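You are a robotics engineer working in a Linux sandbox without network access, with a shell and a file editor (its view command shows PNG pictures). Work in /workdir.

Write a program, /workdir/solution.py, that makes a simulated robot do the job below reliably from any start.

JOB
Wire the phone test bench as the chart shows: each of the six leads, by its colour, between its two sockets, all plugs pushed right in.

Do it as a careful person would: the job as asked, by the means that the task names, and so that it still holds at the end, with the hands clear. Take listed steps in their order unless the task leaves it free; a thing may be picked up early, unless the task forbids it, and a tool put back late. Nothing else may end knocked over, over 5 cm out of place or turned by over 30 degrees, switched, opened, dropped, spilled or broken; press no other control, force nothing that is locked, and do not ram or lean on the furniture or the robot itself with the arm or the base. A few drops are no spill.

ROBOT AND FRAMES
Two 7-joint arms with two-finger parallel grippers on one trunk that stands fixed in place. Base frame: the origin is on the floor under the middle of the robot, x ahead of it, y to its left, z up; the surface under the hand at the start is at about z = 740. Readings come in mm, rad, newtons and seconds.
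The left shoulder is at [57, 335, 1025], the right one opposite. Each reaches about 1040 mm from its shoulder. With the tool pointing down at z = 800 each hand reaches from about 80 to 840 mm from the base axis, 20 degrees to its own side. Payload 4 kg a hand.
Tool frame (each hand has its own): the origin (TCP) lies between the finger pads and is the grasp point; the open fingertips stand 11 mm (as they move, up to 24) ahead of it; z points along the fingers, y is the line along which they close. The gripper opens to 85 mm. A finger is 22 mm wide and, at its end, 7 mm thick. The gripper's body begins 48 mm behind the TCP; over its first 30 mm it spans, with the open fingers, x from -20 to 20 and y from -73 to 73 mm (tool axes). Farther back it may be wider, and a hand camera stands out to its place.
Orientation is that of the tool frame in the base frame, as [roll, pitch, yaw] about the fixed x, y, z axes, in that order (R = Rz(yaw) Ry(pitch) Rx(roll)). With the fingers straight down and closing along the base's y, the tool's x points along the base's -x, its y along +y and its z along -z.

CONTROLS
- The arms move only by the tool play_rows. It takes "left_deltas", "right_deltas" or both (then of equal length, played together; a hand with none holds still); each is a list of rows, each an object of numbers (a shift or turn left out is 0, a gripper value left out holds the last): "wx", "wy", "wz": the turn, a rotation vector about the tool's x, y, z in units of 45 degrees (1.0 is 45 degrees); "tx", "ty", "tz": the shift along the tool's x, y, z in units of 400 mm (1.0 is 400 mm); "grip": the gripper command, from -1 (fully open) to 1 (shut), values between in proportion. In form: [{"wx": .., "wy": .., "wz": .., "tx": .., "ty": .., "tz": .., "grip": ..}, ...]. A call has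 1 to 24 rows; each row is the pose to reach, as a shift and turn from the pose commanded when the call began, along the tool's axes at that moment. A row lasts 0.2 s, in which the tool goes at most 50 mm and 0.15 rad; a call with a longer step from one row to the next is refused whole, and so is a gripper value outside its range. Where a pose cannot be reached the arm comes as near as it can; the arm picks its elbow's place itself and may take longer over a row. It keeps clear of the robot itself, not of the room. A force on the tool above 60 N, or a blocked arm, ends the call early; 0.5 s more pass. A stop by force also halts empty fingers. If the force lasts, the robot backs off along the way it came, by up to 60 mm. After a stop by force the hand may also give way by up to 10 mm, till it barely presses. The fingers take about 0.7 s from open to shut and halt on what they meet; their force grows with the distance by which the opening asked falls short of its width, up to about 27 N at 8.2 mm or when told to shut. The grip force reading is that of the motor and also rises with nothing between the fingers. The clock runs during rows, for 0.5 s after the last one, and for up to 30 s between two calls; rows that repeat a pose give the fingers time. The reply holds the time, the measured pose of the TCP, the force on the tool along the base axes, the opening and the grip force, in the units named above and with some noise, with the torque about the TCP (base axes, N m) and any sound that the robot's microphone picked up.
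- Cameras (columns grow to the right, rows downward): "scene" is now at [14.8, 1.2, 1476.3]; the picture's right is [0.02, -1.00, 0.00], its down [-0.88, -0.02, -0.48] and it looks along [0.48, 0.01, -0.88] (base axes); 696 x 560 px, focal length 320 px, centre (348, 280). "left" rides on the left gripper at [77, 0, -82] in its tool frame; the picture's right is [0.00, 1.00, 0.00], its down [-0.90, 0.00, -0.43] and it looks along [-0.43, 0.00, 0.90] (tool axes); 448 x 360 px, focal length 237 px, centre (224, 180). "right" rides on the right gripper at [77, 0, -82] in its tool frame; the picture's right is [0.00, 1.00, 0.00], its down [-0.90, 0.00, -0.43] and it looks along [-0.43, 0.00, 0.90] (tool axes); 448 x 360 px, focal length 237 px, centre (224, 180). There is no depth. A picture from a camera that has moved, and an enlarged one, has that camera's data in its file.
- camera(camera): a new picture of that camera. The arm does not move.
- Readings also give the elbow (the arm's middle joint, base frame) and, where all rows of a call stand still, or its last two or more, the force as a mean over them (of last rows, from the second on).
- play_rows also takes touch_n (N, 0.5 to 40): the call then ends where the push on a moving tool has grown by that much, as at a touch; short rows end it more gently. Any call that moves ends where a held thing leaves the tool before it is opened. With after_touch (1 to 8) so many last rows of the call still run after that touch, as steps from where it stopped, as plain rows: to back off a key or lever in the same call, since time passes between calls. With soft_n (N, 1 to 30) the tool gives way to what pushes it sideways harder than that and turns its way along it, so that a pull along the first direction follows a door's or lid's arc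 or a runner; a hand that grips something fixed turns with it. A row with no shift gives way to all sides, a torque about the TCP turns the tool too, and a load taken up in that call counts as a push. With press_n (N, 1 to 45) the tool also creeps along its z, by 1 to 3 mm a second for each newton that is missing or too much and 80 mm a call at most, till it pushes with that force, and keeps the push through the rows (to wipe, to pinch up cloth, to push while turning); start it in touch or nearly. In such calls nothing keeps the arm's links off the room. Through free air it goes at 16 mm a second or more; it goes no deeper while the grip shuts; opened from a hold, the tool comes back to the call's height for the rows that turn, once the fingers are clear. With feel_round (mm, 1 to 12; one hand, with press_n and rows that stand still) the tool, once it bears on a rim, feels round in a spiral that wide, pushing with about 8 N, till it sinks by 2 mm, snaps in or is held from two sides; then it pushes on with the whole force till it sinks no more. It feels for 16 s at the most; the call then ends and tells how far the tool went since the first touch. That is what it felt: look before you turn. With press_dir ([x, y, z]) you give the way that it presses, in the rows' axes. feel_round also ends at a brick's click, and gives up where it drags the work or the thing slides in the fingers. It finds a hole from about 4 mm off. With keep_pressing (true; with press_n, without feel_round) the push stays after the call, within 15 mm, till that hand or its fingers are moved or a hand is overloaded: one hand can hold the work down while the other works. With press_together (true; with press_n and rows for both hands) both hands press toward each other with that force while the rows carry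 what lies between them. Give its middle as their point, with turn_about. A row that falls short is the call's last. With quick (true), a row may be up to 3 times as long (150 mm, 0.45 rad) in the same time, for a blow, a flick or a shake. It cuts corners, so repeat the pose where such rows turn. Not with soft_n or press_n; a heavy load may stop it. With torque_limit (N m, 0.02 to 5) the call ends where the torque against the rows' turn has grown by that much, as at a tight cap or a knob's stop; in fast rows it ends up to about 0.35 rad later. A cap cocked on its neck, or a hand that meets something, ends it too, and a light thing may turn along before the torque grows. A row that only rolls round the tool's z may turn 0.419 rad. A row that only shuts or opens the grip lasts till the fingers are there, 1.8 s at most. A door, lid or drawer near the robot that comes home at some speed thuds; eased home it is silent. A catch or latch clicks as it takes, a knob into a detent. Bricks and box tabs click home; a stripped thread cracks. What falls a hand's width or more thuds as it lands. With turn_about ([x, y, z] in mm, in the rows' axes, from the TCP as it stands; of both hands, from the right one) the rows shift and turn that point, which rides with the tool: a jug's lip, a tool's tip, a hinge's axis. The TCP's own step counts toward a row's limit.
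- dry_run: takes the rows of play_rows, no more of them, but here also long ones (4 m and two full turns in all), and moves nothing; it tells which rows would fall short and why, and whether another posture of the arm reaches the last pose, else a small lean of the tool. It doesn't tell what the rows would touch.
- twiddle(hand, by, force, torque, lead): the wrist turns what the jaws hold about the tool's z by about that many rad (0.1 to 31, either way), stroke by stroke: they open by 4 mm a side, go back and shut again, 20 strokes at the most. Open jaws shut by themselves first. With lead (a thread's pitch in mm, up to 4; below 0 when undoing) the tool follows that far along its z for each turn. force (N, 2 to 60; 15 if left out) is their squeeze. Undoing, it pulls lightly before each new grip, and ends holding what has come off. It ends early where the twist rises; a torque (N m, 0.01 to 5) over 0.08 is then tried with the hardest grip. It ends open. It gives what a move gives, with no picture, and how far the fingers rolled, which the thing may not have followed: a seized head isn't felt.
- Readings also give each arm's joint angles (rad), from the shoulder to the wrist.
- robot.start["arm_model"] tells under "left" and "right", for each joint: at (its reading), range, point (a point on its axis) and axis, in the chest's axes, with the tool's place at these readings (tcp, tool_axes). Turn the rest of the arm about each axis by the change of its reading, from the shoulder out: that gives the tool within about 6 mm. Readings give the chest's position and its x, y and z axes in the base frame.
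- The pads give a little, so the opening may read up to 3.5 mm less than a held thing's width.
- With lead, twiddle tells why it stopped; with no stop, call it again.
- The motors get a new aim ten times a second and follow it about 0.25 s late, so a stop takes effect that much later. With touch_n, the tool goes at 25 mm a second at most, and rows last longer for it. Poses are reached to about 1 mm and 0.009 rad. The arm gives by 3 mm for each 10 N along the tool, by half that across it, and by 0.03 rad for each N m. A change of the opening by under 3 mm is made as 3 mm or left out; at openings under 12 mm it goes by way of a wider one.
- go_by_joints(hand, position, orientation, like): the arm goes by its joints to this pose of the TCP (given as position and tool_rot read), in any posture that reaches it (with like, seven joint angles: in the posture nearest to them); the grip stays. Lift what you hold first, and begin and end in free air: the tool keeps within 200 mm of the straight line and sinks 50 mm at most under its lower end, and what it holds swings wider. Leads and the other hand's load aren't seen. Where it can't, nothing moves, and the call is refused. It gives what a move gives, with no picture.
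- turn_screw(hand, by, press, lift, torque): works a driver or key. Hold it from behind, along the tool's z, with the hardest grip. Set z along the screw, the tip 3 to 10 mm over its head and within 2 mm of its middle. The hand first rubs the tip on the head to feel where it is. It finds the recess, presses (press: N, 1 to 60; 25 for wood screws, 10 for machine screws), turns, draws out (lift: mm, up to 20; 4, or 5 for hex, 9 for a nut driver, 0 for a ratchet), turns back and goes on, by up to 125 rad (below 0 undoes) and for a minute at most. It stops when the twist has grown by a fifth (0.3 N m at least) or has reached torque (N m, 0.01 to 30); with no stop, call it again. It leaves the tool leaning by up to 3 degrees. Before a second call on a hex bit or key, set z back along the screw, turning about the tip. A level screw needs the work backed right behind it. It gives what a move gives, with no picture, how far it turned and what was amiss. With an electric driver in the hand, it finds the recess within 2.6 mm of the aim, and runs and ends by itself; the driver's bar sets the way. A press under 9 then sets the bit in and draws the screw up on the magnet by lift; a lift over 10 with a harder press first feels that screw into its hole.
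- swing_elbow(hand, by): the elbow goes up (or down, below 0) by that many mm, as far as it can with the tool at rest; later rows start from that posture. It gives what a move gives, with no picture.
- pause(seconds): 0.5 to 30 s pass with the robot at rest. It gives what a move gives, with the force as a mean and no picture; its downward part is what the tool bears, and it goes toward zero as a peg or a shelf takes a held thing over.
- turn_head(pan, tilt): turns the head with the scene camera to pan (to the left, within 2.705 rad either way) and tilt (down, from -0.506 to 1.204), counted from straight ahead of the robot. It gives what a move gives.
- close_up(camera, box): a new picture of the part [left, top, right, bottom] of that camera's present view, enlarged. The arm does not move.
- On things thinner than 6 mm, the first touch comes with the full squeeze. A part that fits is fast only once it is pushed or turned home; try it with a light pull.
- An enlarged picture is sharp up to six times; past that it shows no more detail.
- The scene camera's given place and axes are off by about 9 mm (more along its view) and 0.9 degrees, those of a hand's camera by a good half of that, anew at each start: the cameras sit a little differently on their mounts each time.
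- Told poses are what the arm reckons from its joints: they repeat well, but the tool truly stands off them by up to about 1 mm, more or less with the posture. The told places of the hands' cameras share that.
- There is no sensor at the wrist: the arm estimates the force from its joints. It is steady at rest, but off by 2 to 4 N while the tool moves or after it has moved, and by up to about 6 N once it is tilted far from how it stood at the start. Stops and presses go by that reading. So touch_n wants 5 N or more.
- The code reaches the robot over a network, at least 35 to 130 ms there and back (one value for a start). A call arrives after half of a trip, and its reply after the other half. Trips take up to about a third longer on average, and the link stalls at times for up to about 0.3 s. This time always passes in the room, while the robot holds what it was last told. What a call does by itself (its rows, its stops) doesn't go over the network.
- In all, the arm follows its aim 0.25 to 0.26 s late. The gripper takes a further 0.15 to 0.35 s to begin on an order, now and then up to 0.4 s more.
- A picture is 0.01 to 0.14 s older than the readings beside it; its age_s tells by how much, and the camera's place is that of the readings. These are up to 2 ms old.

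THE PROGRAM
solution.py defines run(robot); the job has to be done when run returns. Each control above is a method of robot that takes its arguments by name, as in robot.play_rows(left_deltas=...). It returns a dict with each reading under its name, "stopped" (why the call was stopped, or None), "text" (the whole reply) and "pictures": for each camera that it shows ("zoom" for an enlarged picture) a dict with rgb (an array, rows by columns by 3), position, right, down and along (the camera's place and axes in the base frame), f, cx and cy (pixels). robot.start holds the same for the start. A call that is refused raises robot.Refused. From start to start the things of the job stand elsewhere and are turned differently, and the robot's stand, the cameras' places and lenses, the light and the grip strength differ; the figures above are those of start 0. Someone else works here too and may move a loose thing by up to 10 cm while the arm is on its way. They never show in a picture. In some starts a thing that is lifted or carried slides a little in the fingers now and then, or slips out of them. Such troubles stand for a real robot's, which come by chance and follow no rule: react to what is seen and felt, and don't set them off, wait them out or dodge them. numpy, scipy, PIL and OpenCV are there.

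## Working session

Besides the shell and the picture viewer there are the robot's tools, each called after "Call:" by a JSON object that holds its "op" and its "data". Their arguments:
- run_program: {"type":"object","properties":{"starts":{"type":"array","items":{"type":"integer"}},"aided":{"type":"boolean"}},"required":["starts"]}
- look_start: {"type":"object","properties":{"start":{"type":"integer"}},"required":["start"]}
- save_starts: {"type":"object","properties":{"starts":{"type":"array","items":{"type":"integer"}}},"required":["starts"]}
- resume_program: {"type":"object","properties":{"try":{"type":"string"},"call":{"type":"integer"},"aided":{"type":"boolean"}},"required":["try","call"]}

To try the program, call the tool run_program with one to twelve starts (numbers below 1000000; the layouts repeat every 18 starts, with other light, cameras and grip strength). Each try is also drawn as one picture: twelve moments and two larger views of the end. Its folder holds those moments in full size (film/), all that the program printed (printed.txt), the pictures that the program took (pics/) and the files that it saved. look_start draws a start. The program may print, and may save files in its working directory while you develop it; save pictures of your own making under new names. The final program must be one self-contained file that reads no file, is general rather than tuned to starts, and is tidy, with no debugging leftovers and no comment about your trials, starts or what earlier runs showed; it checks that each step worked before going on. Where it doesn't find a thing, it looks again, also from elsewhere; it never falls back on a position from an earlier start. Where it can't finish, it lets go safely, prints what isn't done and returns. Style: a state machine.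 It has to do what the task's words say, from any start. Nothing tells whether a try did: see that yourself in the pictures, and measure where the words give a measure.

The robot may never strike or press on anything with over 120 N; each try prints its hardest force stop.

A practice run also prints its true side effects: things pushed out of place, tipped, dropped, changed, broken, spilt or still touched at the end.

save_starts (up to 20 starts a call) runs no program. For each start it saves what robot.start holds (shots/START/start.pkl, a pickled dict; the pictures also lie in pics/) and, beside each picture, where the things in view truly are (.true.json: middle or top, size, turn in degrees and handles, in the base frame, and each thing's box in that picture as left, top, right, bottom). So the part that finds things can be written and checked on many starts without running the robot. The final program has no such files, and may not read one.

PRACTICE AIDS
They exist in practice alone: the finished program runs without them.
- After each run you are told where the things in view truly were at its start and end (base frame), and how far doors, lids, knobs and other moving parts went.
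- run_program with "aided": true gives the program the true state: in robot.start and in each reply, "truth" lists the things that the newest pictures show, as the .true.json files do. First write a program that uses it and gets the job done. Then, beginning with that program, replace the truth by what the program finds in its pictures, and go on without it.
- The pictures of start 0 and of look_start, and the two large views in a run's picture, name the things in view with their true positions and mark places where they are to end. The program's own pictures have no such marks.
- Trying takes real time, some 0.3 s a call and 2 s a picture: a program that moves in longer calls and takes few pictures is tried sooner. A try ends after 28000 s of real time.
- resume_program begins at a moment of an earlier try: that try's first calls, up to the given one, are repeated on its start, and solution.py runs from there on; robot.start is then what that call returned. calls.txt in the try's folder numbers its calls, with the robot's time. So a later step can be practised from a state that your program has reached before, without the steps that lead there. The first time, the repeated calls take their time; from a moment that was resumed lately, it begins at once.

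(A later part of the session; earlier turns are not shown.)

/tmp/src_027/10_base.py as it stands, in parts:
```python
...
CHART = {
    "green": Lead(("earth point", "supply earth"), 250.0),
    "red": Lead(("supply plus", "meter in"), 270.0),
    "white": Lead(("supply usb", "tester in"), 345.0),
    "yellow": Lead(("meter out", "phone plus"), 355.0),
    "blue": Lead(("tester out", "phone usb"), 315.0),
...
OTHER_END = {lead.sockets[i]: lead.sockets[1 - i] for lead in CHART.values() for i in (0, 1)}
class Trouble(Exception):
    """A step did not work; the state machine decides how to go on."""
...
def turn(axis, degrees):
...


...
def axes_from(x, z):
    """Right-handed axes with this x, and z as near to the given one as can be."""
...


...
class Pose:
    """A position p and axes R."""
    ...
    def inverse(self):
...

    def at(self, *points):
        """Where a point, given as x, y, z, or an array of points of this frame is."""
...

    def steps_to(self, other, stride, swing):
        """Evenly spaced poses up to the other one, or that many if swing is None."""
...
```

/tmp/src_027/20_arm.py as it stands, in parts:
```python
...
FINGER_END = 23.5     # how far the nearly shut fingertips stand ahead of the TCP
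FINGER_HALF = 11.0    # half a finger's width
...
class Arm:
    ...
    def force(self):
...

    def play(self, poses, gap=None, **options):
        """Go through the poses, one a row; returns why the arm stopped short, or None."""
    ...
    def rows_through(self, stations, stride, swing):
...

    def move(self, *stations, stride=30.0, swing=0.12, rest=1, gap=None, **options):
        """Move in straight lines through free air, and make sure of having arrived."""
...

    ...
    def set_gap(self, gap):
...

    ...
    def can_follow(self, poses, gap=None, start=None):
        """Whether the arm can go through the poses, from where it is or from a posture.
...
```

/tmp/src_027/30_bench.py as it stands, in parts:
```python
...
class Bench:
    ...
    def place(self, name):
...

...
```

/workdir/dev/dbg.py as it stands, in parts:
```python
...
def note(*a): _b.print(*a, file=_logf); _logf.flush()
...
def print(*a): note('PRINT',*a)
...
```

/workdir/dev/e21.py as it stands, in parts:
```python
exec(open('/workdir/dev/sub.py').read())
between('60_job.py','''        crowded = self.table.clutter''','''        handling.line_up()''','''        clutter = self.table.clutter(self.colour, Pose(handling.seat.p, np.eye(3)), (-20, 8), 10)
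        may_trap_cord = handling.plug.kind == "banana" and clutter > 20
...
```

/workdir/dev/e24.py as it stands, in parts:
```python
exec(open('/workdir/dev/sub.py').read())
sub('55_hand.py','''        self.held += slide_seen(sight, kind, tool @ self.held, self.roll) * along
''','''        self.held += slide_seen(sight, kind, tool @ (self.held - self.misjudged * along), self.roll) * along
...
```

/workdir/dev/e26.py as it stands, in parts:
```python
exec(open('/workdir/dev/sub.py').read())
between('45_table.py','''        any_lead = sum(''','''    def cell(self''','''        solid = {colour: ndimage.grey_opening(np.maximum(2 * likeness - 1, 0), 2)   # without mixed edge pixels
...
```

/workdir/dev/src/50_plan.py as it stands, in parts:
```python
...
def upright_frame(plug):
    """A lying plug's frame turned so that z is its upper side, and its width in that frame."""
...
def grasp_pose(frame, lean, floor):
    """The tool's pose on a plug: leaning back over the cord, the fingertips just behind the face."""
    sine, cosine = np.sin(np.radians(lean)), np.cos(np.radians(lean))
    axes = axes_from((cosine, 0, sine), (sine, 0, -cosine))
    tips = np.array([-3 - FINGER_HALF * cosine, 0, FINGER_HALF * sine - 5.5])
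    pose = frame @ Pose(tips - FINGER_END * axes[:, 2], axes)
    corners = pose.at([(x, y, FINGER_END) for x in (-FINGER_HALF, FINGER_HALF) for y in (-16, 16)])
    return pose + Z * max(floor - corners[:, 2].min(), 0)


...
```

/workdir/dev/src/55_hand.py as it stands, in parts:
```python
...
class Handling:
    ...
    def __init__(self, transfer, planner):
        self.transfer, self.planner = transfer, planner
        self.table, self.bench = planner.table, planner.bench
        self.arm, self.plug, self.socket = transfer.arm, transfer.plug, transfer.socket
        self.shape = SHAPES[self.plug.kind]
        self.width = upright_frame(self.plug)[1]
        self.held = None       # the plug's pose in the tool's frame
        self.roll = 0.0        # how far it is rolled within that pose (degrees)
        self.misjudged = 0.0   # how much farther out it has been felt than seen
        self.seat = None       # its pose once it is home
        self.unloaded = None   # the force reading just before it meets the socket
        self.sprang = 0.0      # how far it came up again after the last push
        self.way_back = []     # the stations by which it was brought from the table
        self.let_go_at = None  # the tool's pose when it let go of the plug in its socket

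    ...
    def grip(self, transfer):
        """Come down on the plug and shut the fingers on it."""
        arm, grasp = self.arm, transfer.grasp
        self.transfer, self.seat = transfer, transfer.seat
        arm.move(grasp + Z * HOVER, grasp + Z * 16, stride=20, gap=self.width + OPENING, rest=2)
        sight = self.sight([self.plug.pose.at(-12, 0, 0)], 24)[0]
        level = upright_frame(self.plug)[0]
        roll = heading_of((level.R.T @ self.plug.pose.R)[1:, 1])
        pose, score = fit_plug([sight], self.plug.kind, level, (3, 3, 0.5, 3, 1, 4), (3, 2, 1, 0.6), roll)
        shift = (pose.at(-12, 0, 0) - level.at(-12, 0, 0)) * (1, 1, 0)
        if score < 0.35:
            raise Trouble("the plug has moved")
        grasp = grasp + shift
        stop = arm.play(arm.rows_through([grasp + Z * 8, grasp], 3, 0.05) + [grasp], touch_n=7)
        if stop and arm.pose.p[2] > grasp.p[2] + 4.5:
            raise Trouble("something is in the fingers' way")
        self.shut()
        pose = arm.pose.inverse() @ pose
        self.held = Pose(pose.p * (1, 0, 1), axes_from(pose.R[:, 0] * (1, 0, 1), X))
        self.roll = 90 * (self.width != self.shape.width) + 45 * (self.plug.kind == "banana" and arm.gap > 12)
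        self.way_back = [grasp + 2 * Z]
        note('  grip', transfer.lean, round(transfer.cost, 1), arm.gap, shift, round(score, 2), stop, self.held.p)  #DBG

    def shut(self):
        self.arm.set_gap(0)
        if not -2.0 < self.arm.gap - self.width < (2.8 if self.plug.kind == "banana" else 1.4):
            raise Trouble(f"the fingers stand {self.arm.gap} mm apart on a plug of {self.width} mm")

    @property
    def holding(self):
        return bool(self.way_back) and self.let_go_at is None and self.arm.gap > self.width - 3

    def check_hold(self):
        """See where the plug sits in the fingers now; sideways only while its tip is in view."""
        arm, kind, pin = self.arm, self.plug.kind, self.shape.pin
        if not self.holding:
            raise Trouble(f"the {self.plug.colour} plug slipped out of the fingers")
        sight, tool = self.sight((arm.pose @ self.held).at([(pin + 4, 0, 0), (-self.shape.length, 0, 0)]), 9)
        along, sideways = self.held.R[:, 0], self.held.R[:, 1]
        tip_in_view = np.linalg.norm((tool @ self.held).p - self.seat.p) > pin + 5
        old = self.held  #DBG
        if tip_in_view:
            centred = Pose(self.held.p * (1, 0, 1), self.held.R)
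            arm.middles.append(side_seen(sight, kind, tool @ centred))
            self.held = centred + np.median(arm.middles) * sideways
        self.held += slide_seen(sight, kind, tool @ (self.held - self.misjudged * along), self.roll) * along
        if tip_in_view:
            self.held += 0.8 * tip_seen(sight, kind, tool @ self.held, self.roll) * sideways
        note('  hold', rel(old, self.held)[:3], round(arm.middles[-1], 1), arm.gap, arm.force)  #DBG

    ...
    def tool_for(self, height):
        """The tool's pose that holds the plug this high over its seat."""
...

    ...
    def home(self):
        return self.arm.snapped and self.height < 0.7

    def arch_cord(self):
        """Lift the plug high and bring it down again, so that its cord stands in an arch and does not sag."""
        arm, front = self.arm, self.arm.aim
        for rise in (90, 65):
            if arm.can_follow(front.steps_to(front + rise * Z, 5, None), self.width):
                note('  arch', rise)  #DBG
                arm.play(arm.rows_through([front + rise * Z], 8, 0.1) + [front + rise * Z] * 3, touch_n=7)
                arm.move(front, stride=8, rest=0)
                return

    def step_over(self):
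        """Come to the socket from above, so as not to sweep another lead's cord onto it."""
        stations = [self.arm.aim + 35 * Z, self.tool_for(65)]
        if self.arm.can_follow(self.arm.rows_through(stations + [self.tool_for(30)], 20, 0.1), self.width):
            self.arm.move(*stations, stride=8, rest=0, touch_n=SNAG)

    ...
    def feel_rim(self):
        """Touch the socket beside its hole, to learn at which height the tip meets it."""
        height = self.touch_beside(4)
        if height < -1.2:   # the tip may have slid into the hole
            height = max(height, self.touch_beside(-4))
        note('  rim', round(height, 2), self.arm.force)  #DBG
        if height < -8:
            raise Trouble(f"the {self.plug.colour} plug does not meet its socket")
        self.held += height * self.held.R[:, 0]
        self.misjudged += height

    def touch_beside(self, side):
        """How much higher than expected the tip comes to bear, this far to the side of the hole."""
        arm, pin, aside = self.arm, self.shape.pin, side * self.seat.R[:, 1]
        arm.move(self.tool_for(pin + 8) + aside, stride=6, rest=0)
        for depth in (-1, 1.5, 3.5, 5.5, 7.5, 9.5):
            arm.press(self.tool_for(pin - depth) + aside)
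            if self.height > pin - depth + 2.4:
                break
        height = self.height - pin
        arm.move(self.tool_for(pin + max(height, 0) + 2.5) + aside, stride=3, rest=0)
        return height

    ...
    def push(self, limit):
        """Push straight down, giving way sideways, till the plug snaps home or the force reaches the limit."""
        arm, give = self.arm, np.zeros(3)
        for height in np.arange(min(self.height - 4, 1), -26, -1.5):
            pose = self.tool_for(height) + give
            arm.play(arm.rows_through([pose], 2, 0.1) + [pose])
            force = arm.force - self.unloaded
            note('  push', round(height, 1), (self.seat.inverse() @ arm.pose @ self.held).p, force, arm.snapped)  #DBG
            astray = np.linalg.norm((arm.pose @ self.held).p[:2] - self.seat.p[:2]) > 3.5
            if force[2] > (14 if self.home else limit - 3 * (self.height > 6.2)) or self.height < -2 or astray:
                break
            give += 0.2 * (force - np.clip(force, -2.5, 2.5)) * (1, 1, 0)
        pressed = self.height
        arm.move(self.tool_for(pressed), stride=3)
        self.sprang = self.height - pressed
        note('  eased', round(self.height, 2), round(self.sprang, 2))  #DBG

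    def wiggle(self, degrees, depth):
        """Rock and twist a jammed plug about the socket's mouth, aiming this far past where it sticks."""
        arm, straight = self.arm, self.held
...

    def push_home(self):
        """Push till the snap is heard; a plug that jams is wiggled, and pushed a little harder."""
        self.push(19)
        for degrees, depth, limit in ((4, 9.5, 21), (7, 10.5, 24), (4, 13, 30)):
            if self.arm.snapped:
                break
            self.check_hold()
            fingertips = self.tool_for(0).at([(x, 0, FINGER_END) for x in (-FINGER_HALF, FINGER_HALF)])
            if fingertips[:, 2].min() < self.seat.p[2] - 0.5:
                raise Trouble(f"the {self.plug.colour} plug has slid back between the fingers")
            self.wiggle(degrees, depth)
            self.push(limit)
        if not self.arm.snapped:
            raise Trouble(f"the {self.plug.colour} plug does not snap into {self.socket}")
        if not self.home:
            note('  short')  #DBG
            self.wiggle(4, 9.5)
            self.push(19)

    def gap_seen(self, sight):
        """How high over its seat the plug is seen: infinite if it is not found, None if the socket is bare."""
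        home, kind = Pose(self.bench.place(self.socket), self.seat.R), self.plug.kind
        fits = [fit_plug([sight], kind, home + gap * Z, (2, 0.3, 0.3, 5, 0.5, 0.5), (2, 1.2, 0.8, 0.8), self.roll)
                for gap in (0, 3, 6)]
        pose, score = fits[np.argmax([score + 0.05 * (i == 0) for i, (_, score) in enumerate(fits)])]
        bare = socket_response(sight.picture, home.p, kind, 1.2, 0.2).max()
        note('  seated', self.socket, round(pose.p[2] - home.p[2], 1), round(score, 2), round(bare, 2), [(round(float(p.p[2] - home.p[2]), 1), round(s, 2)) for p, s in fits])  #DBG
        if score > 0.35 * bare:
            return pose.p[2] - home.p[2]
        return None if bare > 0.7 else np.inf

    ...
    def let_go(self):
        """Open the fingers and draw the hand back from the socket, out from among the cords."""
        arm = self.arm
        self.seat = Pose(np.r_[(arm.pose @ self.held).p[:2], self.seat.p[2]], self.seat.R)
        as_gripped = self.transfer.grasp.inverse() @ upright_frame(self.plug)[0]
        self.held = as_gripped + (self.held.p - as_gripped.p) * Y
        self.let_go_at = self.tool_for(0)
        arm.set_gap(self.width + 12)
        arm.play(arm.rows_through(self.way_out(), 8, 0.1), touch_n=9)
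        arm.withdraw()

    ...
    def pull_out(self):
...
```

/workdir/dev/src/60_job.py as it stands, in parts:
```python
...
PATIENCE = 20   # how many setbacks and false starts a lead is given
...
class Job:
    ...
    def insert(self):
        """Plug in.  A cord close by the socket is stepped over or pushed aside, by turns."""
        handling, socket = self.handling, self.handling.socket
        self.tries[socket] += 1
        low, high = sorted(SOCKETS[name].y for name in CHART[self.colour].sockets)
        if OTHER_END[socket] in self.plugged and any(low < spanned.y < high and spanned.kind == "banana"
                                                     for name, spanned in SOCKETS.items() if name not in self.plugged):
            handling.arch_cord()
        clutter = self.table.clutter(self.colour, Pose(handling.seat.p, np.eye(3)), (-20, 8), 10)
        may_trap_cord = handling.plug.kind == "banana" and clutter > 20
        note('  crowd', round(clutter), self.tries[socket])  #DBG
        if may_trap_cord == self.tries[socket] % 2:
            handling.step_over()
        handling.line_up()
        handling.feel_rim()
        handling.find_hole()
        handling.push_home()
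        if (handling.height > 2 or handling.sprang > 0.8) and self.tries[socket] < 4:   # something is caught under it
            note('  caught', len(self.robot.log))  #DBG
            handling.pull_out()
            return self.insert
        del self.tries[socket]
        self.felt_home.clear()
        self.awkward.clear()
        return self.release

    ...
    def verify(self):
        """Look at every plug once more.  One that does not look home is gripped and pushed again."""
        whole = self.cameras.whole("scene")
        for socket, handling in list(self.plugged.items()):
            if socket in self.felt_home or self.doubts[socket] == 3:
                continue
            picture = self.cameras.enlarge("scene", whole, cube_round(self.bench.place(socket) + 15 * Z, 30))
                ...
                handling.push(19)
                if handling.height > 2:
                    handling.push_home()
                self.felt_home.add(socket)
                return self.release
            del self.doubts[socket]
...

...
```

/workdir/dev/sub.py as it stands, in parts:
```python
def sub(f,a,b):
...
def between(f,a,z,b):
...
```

```bash
cd /workdir/dev; python3 - <<'E'
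import glob,re
for f in sorted(glob.glob('../runs/027_*/notes.txt')):
    L=open(f).read().split('\n'); cur=None; out=[]
    def flush():
        s=' '.join(out)
        if 'short' in s or 'w' in out or 'caught' in s: print(f[12:19],cur,s)
    for l in L:
        w=l.split()
        if l.startswith('== '): flush(); out=[]; cur=' '.join(w[1:6])
        elif not w: continue
        elif w[0]=='hold': out.append('h'+re.findall(r'-?\d+\.?\d*',l)[0])
        elif w[0]=='rim': out.append('rim'+w[1])
        elif w[0]=='push': F=re.findall(r'-?\d+\.?\d*(?:e-?\d+)?',l)[6]; sn='True' in l
        elif w[0]=='eased': out.append(f"[{'S' if sn else '-'} F{F} h{w[1]} sp{w[2]}]")
        elif w[0]=='wiggle':
            if out[-1]!='w': out.append('w')
        elif w[0] in('short','caught','TROUBLE'): out.append(w[0])
    flush()
E
```

```text
start43 blue tester out right 45 h-1. h-0.5 rim2.29 [- F21.5 h4.31 sp-0.0] h-0.75 w [- F22.3 h3.95 sp0.03] h-0.25 w [S F15. h0.05 sp0.01]
start43 black phone minus right 53 h-0.75 h0.5 rim2.07 [- F17. h6.73 sp-0.0] h-0.25 w [S F14.3 h-0.79 sp0.05]
start58 yellow meter out right 45 h1. h0. rim0.2 [- F21.3 h4.13 sp-0.1] h-1. w [S F14.6 h-0.07 sp-0.11]
start58 black phone minus right 53 h-1.25 h0. rim0.68 [S F21.5 h2.64 sp1.35] short w [S F22.7 h2.6 sp1.71] caught h-1. h0. rim0.05 [S F15.2 h0.6 sp0.02]
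start67 yellow meter out right 45 h1. h-0.25 rim-0.13 [- F16.7 h7.08 sp-0.05] h0.5 w [S F15.6 h-0.62 sp-0.04]
start67 white tester in left 30 h1.5 h0. rim0.05 [- F16.2 h6.56 sp0.18] h-0.25 w [S F14.7 h-0.14 sp-0.07]
start67 green supply earth left 45 h1. h-0.25 rim0.14 [- F19.4 h1.32 sp-0.33] h-2.75 w [S F21.5 h0.85 sp-0.02] short w [S F20.6 h0.88 sp0.02]
start68 white supply usb right 45 h-0.25 h-0.25 rim0.1 [- F17.8 h6.68 sp0.24] h0. w [S F16.5 h-1.75 sp0.08]
start68 blue phone usb left 45 h0.5 h0. rim-0.51 [- F20.4 h3.55 sp0.17] h-1.25 w [- F19.4 h4.7 sp0.52] h-0.25 w [- F21. h4.24 sp0.59] h-1. w [- F4.3 h4.75 sp0.26] TROUBLE
start68 blue phone usb left 45 h0.75 h0.25 rim-0.61 [- F19.4 h3.58 sp-0.14] h-0.5 w [S F16.6 h-0.57 sp0.07]
start73 white supply usb right 37 h2. h0. rim0.31 [- F20.2 h3.85 sp-0.02] h0. w [S F15.3 h-0.1 sp-0.06]
start74 green earth point left 30 h1. h0. rim0.55 [- F19.1 h5.34 sp-0.14] h-0.25 w [S F15.2 h-0.28 sp0.07]
start74 black phone minus right 45 h2.75 h0.25 rim-0.49 [- F19.4 h4.04 sp0.01] h-0.25 w [S F14.4 h0.09 sp0.05]
start77 red meter in left 45 h1. h0. rim1.42 [- F16.1 h10.7 sp0.31] h-0.25 w [- F22.4 h4.51 sp-0.06] h-1. w [S F14.3 h-0.35 sp0.13]
start77 black phone minus right 61 h-1.25 h0. rim2.49 [- F17. h6.68 sp0.07] h0. w [- F21.4 h1.99 sp1.28] h0.25 w [S F16.8 h-0.26 sp0.58]
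start80 blue phone usb right 61 h-4.5 h1. rim0.22 [- F19.7 h3.3 sp-0.05] h0. w [- F21.8 h2.93 sp-0.02] h0.25 w [S F25.4 h2.95 sp0.01] short w [S F22. h2.82 sp-0.02] caught h0. h0. rim-0.37 [- F19.1 h3.4 sp-0.03] h-0.5 w [- F25.5 h3.54 sp-0.01] h0. w [S F28.4 h3.86 sp-0.01] short w [S F20.1 h3.51 sp-0.0] caught h0.5 h0. rim0.29 [- F19.6 h3.31 sp-0.01] h-0.5 w [- F22.9 h3.74 sp-0.09] h0.25 w [- F25.6 h3.39 sp-0.03] h0. w [- F30.3 h3.43 sp-0.05] TROUBLE
start80 blue phone usb right 61 h-4.25 h0. rim0.61 [- F22.3 h4.22 sp-0.0] h1. w [- F22. h3.07 sp0.0] h-0.75 w [- F27. h3.7 sp-0.05] h0.75 w [- F32.9 h3.1 sp0.06] TROUBLE
```

```bash
cd /workdir/dev; python3 - <<'E'
import glob,re,numpy as np,collections
R=collections.defaultdict(list)
for f in sorted(glob.glob('../runs/02[5-7]_*/notes.txt')):
    L=open(f).read().split('\n'); cur=None; rim=None; last=None
    for l in L:
        w=l.split()
        if not w: continue
        if l.startswith('== '): cur=w[2]+' '+w[3]; rim=None; last=None
        elif w[0]=='rim': rim=float(w[1]) + (0 if rim is None else rim)
        elif w[0]=='push': v=re.findall(r'-?\d+\.?\d*(?:e-?\d+)?',l); last=(-float(v[1]),float(v[6]),'True' in l)
        elif w[0]=='withdraw' and rim is not None and last and last[2]:
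            R[cur].append((rim,last[0],rim+last[0],f[8:19])); rim=None
A=[]
for k,v in R.items():
    a=np.array([x[:3] for x in v]); print(k.ljust(13),len(a),'median',np.median(a,0).round(2),'mad',(1.48*np.median(abs(a-np.median(a,0)),0)).round(2),[(x[3],round(x[0],1),round(x[1],1)) for x in v if x[2]>1.1])
E
```

```text
meter in      35 median [-0.21 -0.03 -0.16] mad [0.41 0.3  0.61] []
supply plus   36 median [-0.11 -0.07 -0.24] mad [0.6  0.18 0.45] []
phone plus    38 median [-0.05 -0.11 -0.12] mad [0.67 0.27 0.99] [('025_start43', 1.7, -0.2), ('025_start58', 0.9, 0.5), ('025_start61', 1.8, -0.3), ('027_start43', 1.8, -0.1), ('027_start73', 1.1, 0.1)]
meter out     37 median [-0.13 -0.13 -0.17] mad [0.77 0.28 0.83] [('027_start43', 1.4, -0.2)]
supply usb    36 median [-0.14 -0.5  -0.68] mad [0.64 0.2  0.89] [('025_start61', 1.7, -0.3)]
tester in     34 median [ 0.29 -0.49 -0.15] mad [0.58 0.31 0.77] [('025_start61', 1.1, 1.9)]
tester out    36 median [ 0.35 -0.3  -0.16] mad [0.99 0.22 1.04] [('025_start43', 2.1, 1.8), ('025_start61', 1.8, -0.1), ('027_start43', 2.3, 0.0)]
phone usb     38 median [-0.12  0.14  0.  ] mad [1.18 0.2  1.43] [('025_start43', 2.0, 2.5), ('025_start43', 2.0, 2.1), ('025_start43', 1.7, 1.4), ('025_start58', 1.2, 0.1), ('025_start77', 1.2, 0.1), ('026_start80', -0.0, 1.8), ('027_start43', 2.2, -0.0), ('027_start58', 1.0, 0.2), ('027_start77', 1.3, 0.3)]
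blue call     12 median [ 0.57 -0.2   0.25] mad [1.03 0.22 1.02] [('025_start43', 1.3, -0.1), ('025_start61', 1.2, 0.0)]
supply earth  36 median [-0.2  -0.06 -0.18] mad [0.48 0.18 0.41] []
earth point   36 median [-0.25 -0.03 -0.24] mad [0.34 0.18 0.51] []
supply minus  36 median [-0.31  0.   -0.28] mad [0.47 0.21 0.51] [('025_start61', 1.1, 0.8), ('025_start65', 0.2, 1.2)]
phone minus   37 median [ 0.24 -0.01  0.21] mad [1.08 0.25 1.18] [('025_start43', 1.8, -0.2), ('025_start61', 1.8, -0.1), ('025_start77', 1.5, 1.6), ('026_start67', 0.2, 0.9), ('026_start73', 1.4, 1.1), ('026_start73', 1.4, 1.0), ('027_start43', 2.1, -0.8), ('027_start58', 0.7, 0.6), ('027_start73', 1.6, 0.0), ('027_start77', 2.5, -0.8)]
black call    5 median [0.22 0.07 0.47] mad [0.98 0.19 0.96] [('026_start73', 1.2, -0.1), ('027_start55', 1.2, -0.1)]
green call    2 median [-0.09 -0.12 -0.2 ] mad [0.19 0.04 0.23] []
yellow call   2 median [ 0.32 -0.25  0.07] mad [1.05 0.15 1.2 ] []
white call    2 median [ 0.8  -0.44  0.36] mad [0.58 0.15 0.44] []
```

```bash
cd /workdir/dev; python3 - <<'E'
exec(open('/workdir/dev/sub.py').read())
H='55_hand.py'
sub('50_plan.py',"tips = np.array([-3 - FINGER_HALF","tips = np.array([-4.5 - FINGER_HALF")
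sub(H,"""        self.roll = 0.0        # how far it is rolled within that pose (degrees)
""","""        self.roll = 0.0        # how far it is rolled within that pose (degrees)
        self.askew = 0.0       # the part of that roll by which it does not lie flat on the pads
""")
sub(H,"""        self.shut()
        pose = arm.pose.inverse() @ pose
        self.held = Pose(pose.p * (1, 0, 1), axes_from(pose.R[:, 0] * (1, 0, 1), X))
        self.roll = 90 * (self.width != self.shape.width) + 45 * (self.plug.kind == "banana" and arm.gap > 12)
        self.way_back = [grasp + 2 * Z]
        note('  grip', transfer.lean, round(transfer.cost, 1), arm.gap, shift, round(score, 2), stop, self.held.p)  #DBG

    def shut(self):
        self.arm.set_gap(0)
        if not -2.0 < self.arm.gap - self.width < (2.8 if self.plug.kind == "banana" else 1.4):
            raise Trouble(f"the fingers stand {self.arm.gap} mm apart on a plug of {self.width} mm")
""","""        arm.set_gap(0)
        pose = arm.pose.inverse() @ pose
        self.held = Pose(pose.p * (1, 0, 1), axes_from(pose.R[:, 0] * (1, 0, 1), X))
        self.roll = 90 * (self.width != self.shape.width) + 45 * (self.plug.kind == "banana" and arm.gap > 12)
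        width = self.width if self.plug.kind == "banana" else self.settle((roll - self.roll + 90) % 180 - 90)
        if not -2.0 < arm.gap - width < (2.8 if self.plug.kind == "banana" else 1.4):
            raise Trouble(f"the fingers stand {arm.gap} mm apart on a plug of {self.width} mm")
        self.way_back = [grasp + 2 * Z]
        note('  grip', transfer.lean, round(transfer.cost, 1), arm.gap, shift, round(score, 2), stop, self.held.p, 'roll', round(roll), round(self.askew))  #DBG

    def settle(self, askew):
        \"\"\"Tell from the fingers' gap how much of its roll a flat plug has kept; returns its width so rolled.\"\"\"
        rolls = np.radians(np.linspace(0, askew, 21))
        widths = self.width * np.cos(rolls) + (self.shape.width + self.shape.height - self.width) * np.abs(np.sin(rolls))
        best = np.argmin(((widths + 0.1 - self.arm.gap) / 0.25) ** 2 + ((rolls - rolls[-1]) / 0.2) ** 2)
        change = np.degrees(rolls[best]) * (self.arm.gap > self.width + 0.7) - self.askew
        self.roll, self.askew = self.roll + change, self.askew + change
        self.seat = self.seat @ Pose(np.zeros(3), turn(X, -change))
        return widths[best]
""")
sub(H,"""        sight, tool = self.sight((arm.pose @ self.held).at([(pin + 4""","""        self.settle(self.askew)
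        sight, tool = self.sight((arm.pose @ self.held).at([(pin + 4""")
between(H,"    def arch_cord(self):","    def step_over","""    def arch_cord(self):
        \"\"\"Lift the plug till its cord is nearly taut and bring it down again, so that the cord stands in an arch.\"\"\"
        arm, front = self.arm, self.arm.aim
        apart = self.bench.place(OTHER_END[self.socket]) - (front @ self.held).p
        highest = apart[2] + np.sqrt(max((0.8 * CHART[self.plug.colour].length) ** 2 - apart[:2] @ apart[:2], 0))
        for rise in np.arange(highest, 50, -25):
            if arm.can_follow(front.steps_to(front + rise * Z, 8, None), self.width):
                stop = arm.play(arm.rows_through([front + rise * Z], 8, 0.1) + [front + rise * Z] * 3, touch_n=7)
                note('  arch', round(rise), round(highest), stop, arm.force)  #DBG
                arm.move(front, stride=8, rest=0)
                return

""")
sub(H,"for depth in (-1, 1.5, 3.5, 5.5, 7.5, 9.5):","for depth in (-1, 1.5, 3.5, 5.5, 7.5, 9.5, 11.5, 13.5):")
sub(H,"if height < -8:","if height < -11:")
sub(H,"""        note('  eased', round(self.height, 2), round(self.sprang, 2))  #DBG
""","""        note('  eased', round(self.height, 2), round(self.sprang, 2))  #DBG
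        if force[2] > 16.5 or limit > 19:
            self.check_hold()
""")
between(H,"    def push_home(self):","    def gap_seen","""    def fingertip_room(self):
        \"\"\"How far the fingertips stand behind the plug's face.\"\"\"
        tips = self.held.inverse().at([(x, 0, FINGER_END) for x in (-FINGER_HALF, FINGER_HALF)])
        return -tips[:, 0].max() - self.misjudged

    def as_gripped(self):
        \"\"\"The plug's pose in the tool's frame if it had not slid or turned in the fingers.\"\"\"
        planned = self.transfer.grasp.inverse() @ upright_frame(self.plug)[0]
        return planned + (self.held.p - planned.p) * Y

    def grip_afresh(self):
        \"\"\"Open the fingers round a plug that stands in its socket, and take it higher up.\"\"\"
        arm, height = self.arm, self.height
        arm.set_gap(arm.gap + 6)
        self.held = self.as_gripped()
        arm.move(self.tool_for(height), stride=3)
        arm.set_gap(0)
        note('  afresh', round(height, 1), arm.gap, arm.force - self.unloaded)  #DBG
        self.check_hold()

    def push_home(self):
        \"\"\"Push till the plug has snapped in and is down.  One that sticks is wiggled, and pushed a little harder.\"\"\"
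        self.push(19)
        for degrees, depth, limit in ((4, 9.5, 21), (7, 10.5, 24), (4, 13, 30)):
            if self.home or self.sprang > 0.8:
                return
            if self.fingertip_room() < 2.5 and self.shape.pin - self.height > 3.2:
                self.grip_afresh()
                self.push(19)
            elif self.fingertip_room() < -0.5:
                raise Trouble(f"the {self.plug.colour} plug has slid back between the fingers")
            if not self.home:
                self.wiggle(degrees, depth)
                self.push(limit)

""")
sub(H,"""        as_gripped = self.transfer.grasp.inverse() @ upright_frame(self.plug)[0]
        self.held = as_gripped + (self.held.p - as_gripped.p) * Y
""","""        self.held = self.as_gripped()
""")
sub(H,"""        return self.arm.snapped and self.height < 0.7
""","""        return self.arm.snapped and self.height < 0.7

    @property
    def proud(self):
        \"\"\"Whether the plug stands so high or so springy that something must be caught under it.\"\"\"
        return self.height > 1.3 or self.sprang > 0.8
""")
J='60_job.py'
sub(J,"""        if (handling.height > 2 or handling.sprang > 0.8) and self.tries[socket] < 4:   # something is caught under it
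            note('  caught', len(self.robot.log))  #DBG
            handling.pull_out()
            return self.insert
""","""        if handling.proud and (handling.arm.snapped or handling.sprang > 0.8) and self.tries[socket] % 3:
            note('  caught', len(self.robot.log))  #DBG
            handling.pull_out()
            return self.insert
        if not handling.arm.snapped or handling.proud and self.tries[socket] < 6:
            raise Trouble(f"the {self.colour} plug does not go home in {socket}")
""")
sub(J,"""                if handling.height > 2:
                    handling.push_home()
                self.felt_home.add(socket)
""","""                if handling.proud and self.setbacks[self.colour] < PATIENCE / 2:
                    self.setbacks[self.colour] += 3
                    handling.pull_out()
                    return self.insert
                self.felt_home.add(socket)
""")
E
./build.sh; python3 lint.py | head
```

```text
built
once __add__
once __getattr__
once __matmul__
once __sub__
attrs never read set()
long 1166         note('  free', frame.p - self.bench.origin, [round(heading_of(f.R[:, 0])) for f in frames], [bool(self.best(free._replace(pose=f), socket)) for f in frames])  #DBG
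long 1287         note('  fine', pose.p - self.bench.origin, pose.R[2], round(score, 2), 'moved', pose.p - rough.pose.p, 'flat', flat.p[2] - self.bench.origin[2], round(flat_score, 2))  #DBG
long 1344         note('  grip', transfer.lean, round(transfer.cost, 1), arm.gap, shift, round(score, 2), stop, self.held.p, 'roll', round(roll), round(self.askew))  #DBG
long 1349         widths = self.width * np.cos(rolls) + (self.shape.width + self.shape.height - self.width) * np.abs(np.sin(rolls))
long 1544             note('  tilt', round(degrees, 1), round(height, 1), round(self.height, 1), self.arm.force - self.unloaded)  #DBG
```

```bash
cd /workdir/dev; python3 - <<'E'
exec(open('/workdir/dev/sub.py').read())
H='55_hand.py'
sub(H,"""        rolls = np.radians(np.linspace(0, askew, 21))
        widths = self.width * np.cos(rolls) + (self.shape.width + self.shape.height - self.width) * np.abs(np.sin(rolls))
""","""        rolls, depth = np.radians(np.linspace(0, askew, 21)), self.shape.width + self.shape.height - self.width
        widths = self.width * np.cos(rolls) + depth * np.abs(np.sin(rolls))
""")
E
./build.sh; python3 lint.py | grep -v DBG; rm -rf /tmp/src_028; cp -r src /tmp/src_028; cat t52.py | head -30
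```

```text
built
once __add__
once __getattr__
once __matmul__
once __sub__
attrs never read set()
long 1961                 rr['pictures'] = {c: dict(p, rgb=cv2.imencode('.png', np.asarray(p['rgb']))[1]) for c, p in rr['pictures'].items()}
long 1966                     note('  standing',len(s.log),[(t['name'][:3],round(t['centre'][1]),t['centre'][2],t.get('foot_top_z')) for t in sorted(T,key=lambda t:-t['centre'][1]) if 'plug' in t['name'] and t['centre'][2]>775])
long 1982         job=Job(robot); job.run(job.survey); note('END',len(job.plugged),robot.clock,round(_time.time()-robot.t0),'cpu',round(_time.process_time()))
long 1985         robot.save(origin=job.bench.origin,error=job.cameras.error,yaw=job.bench.yaw,offsets=job.bench.offsets,gain=job.cameras.gain)
exec(open('rp.py').read())
os.environ['X']='1'
for run in ['023_start46']:
    job=upto(run,110); print(len(job.robot.log)); print('\n'.join(NOTES[-25:]))
```

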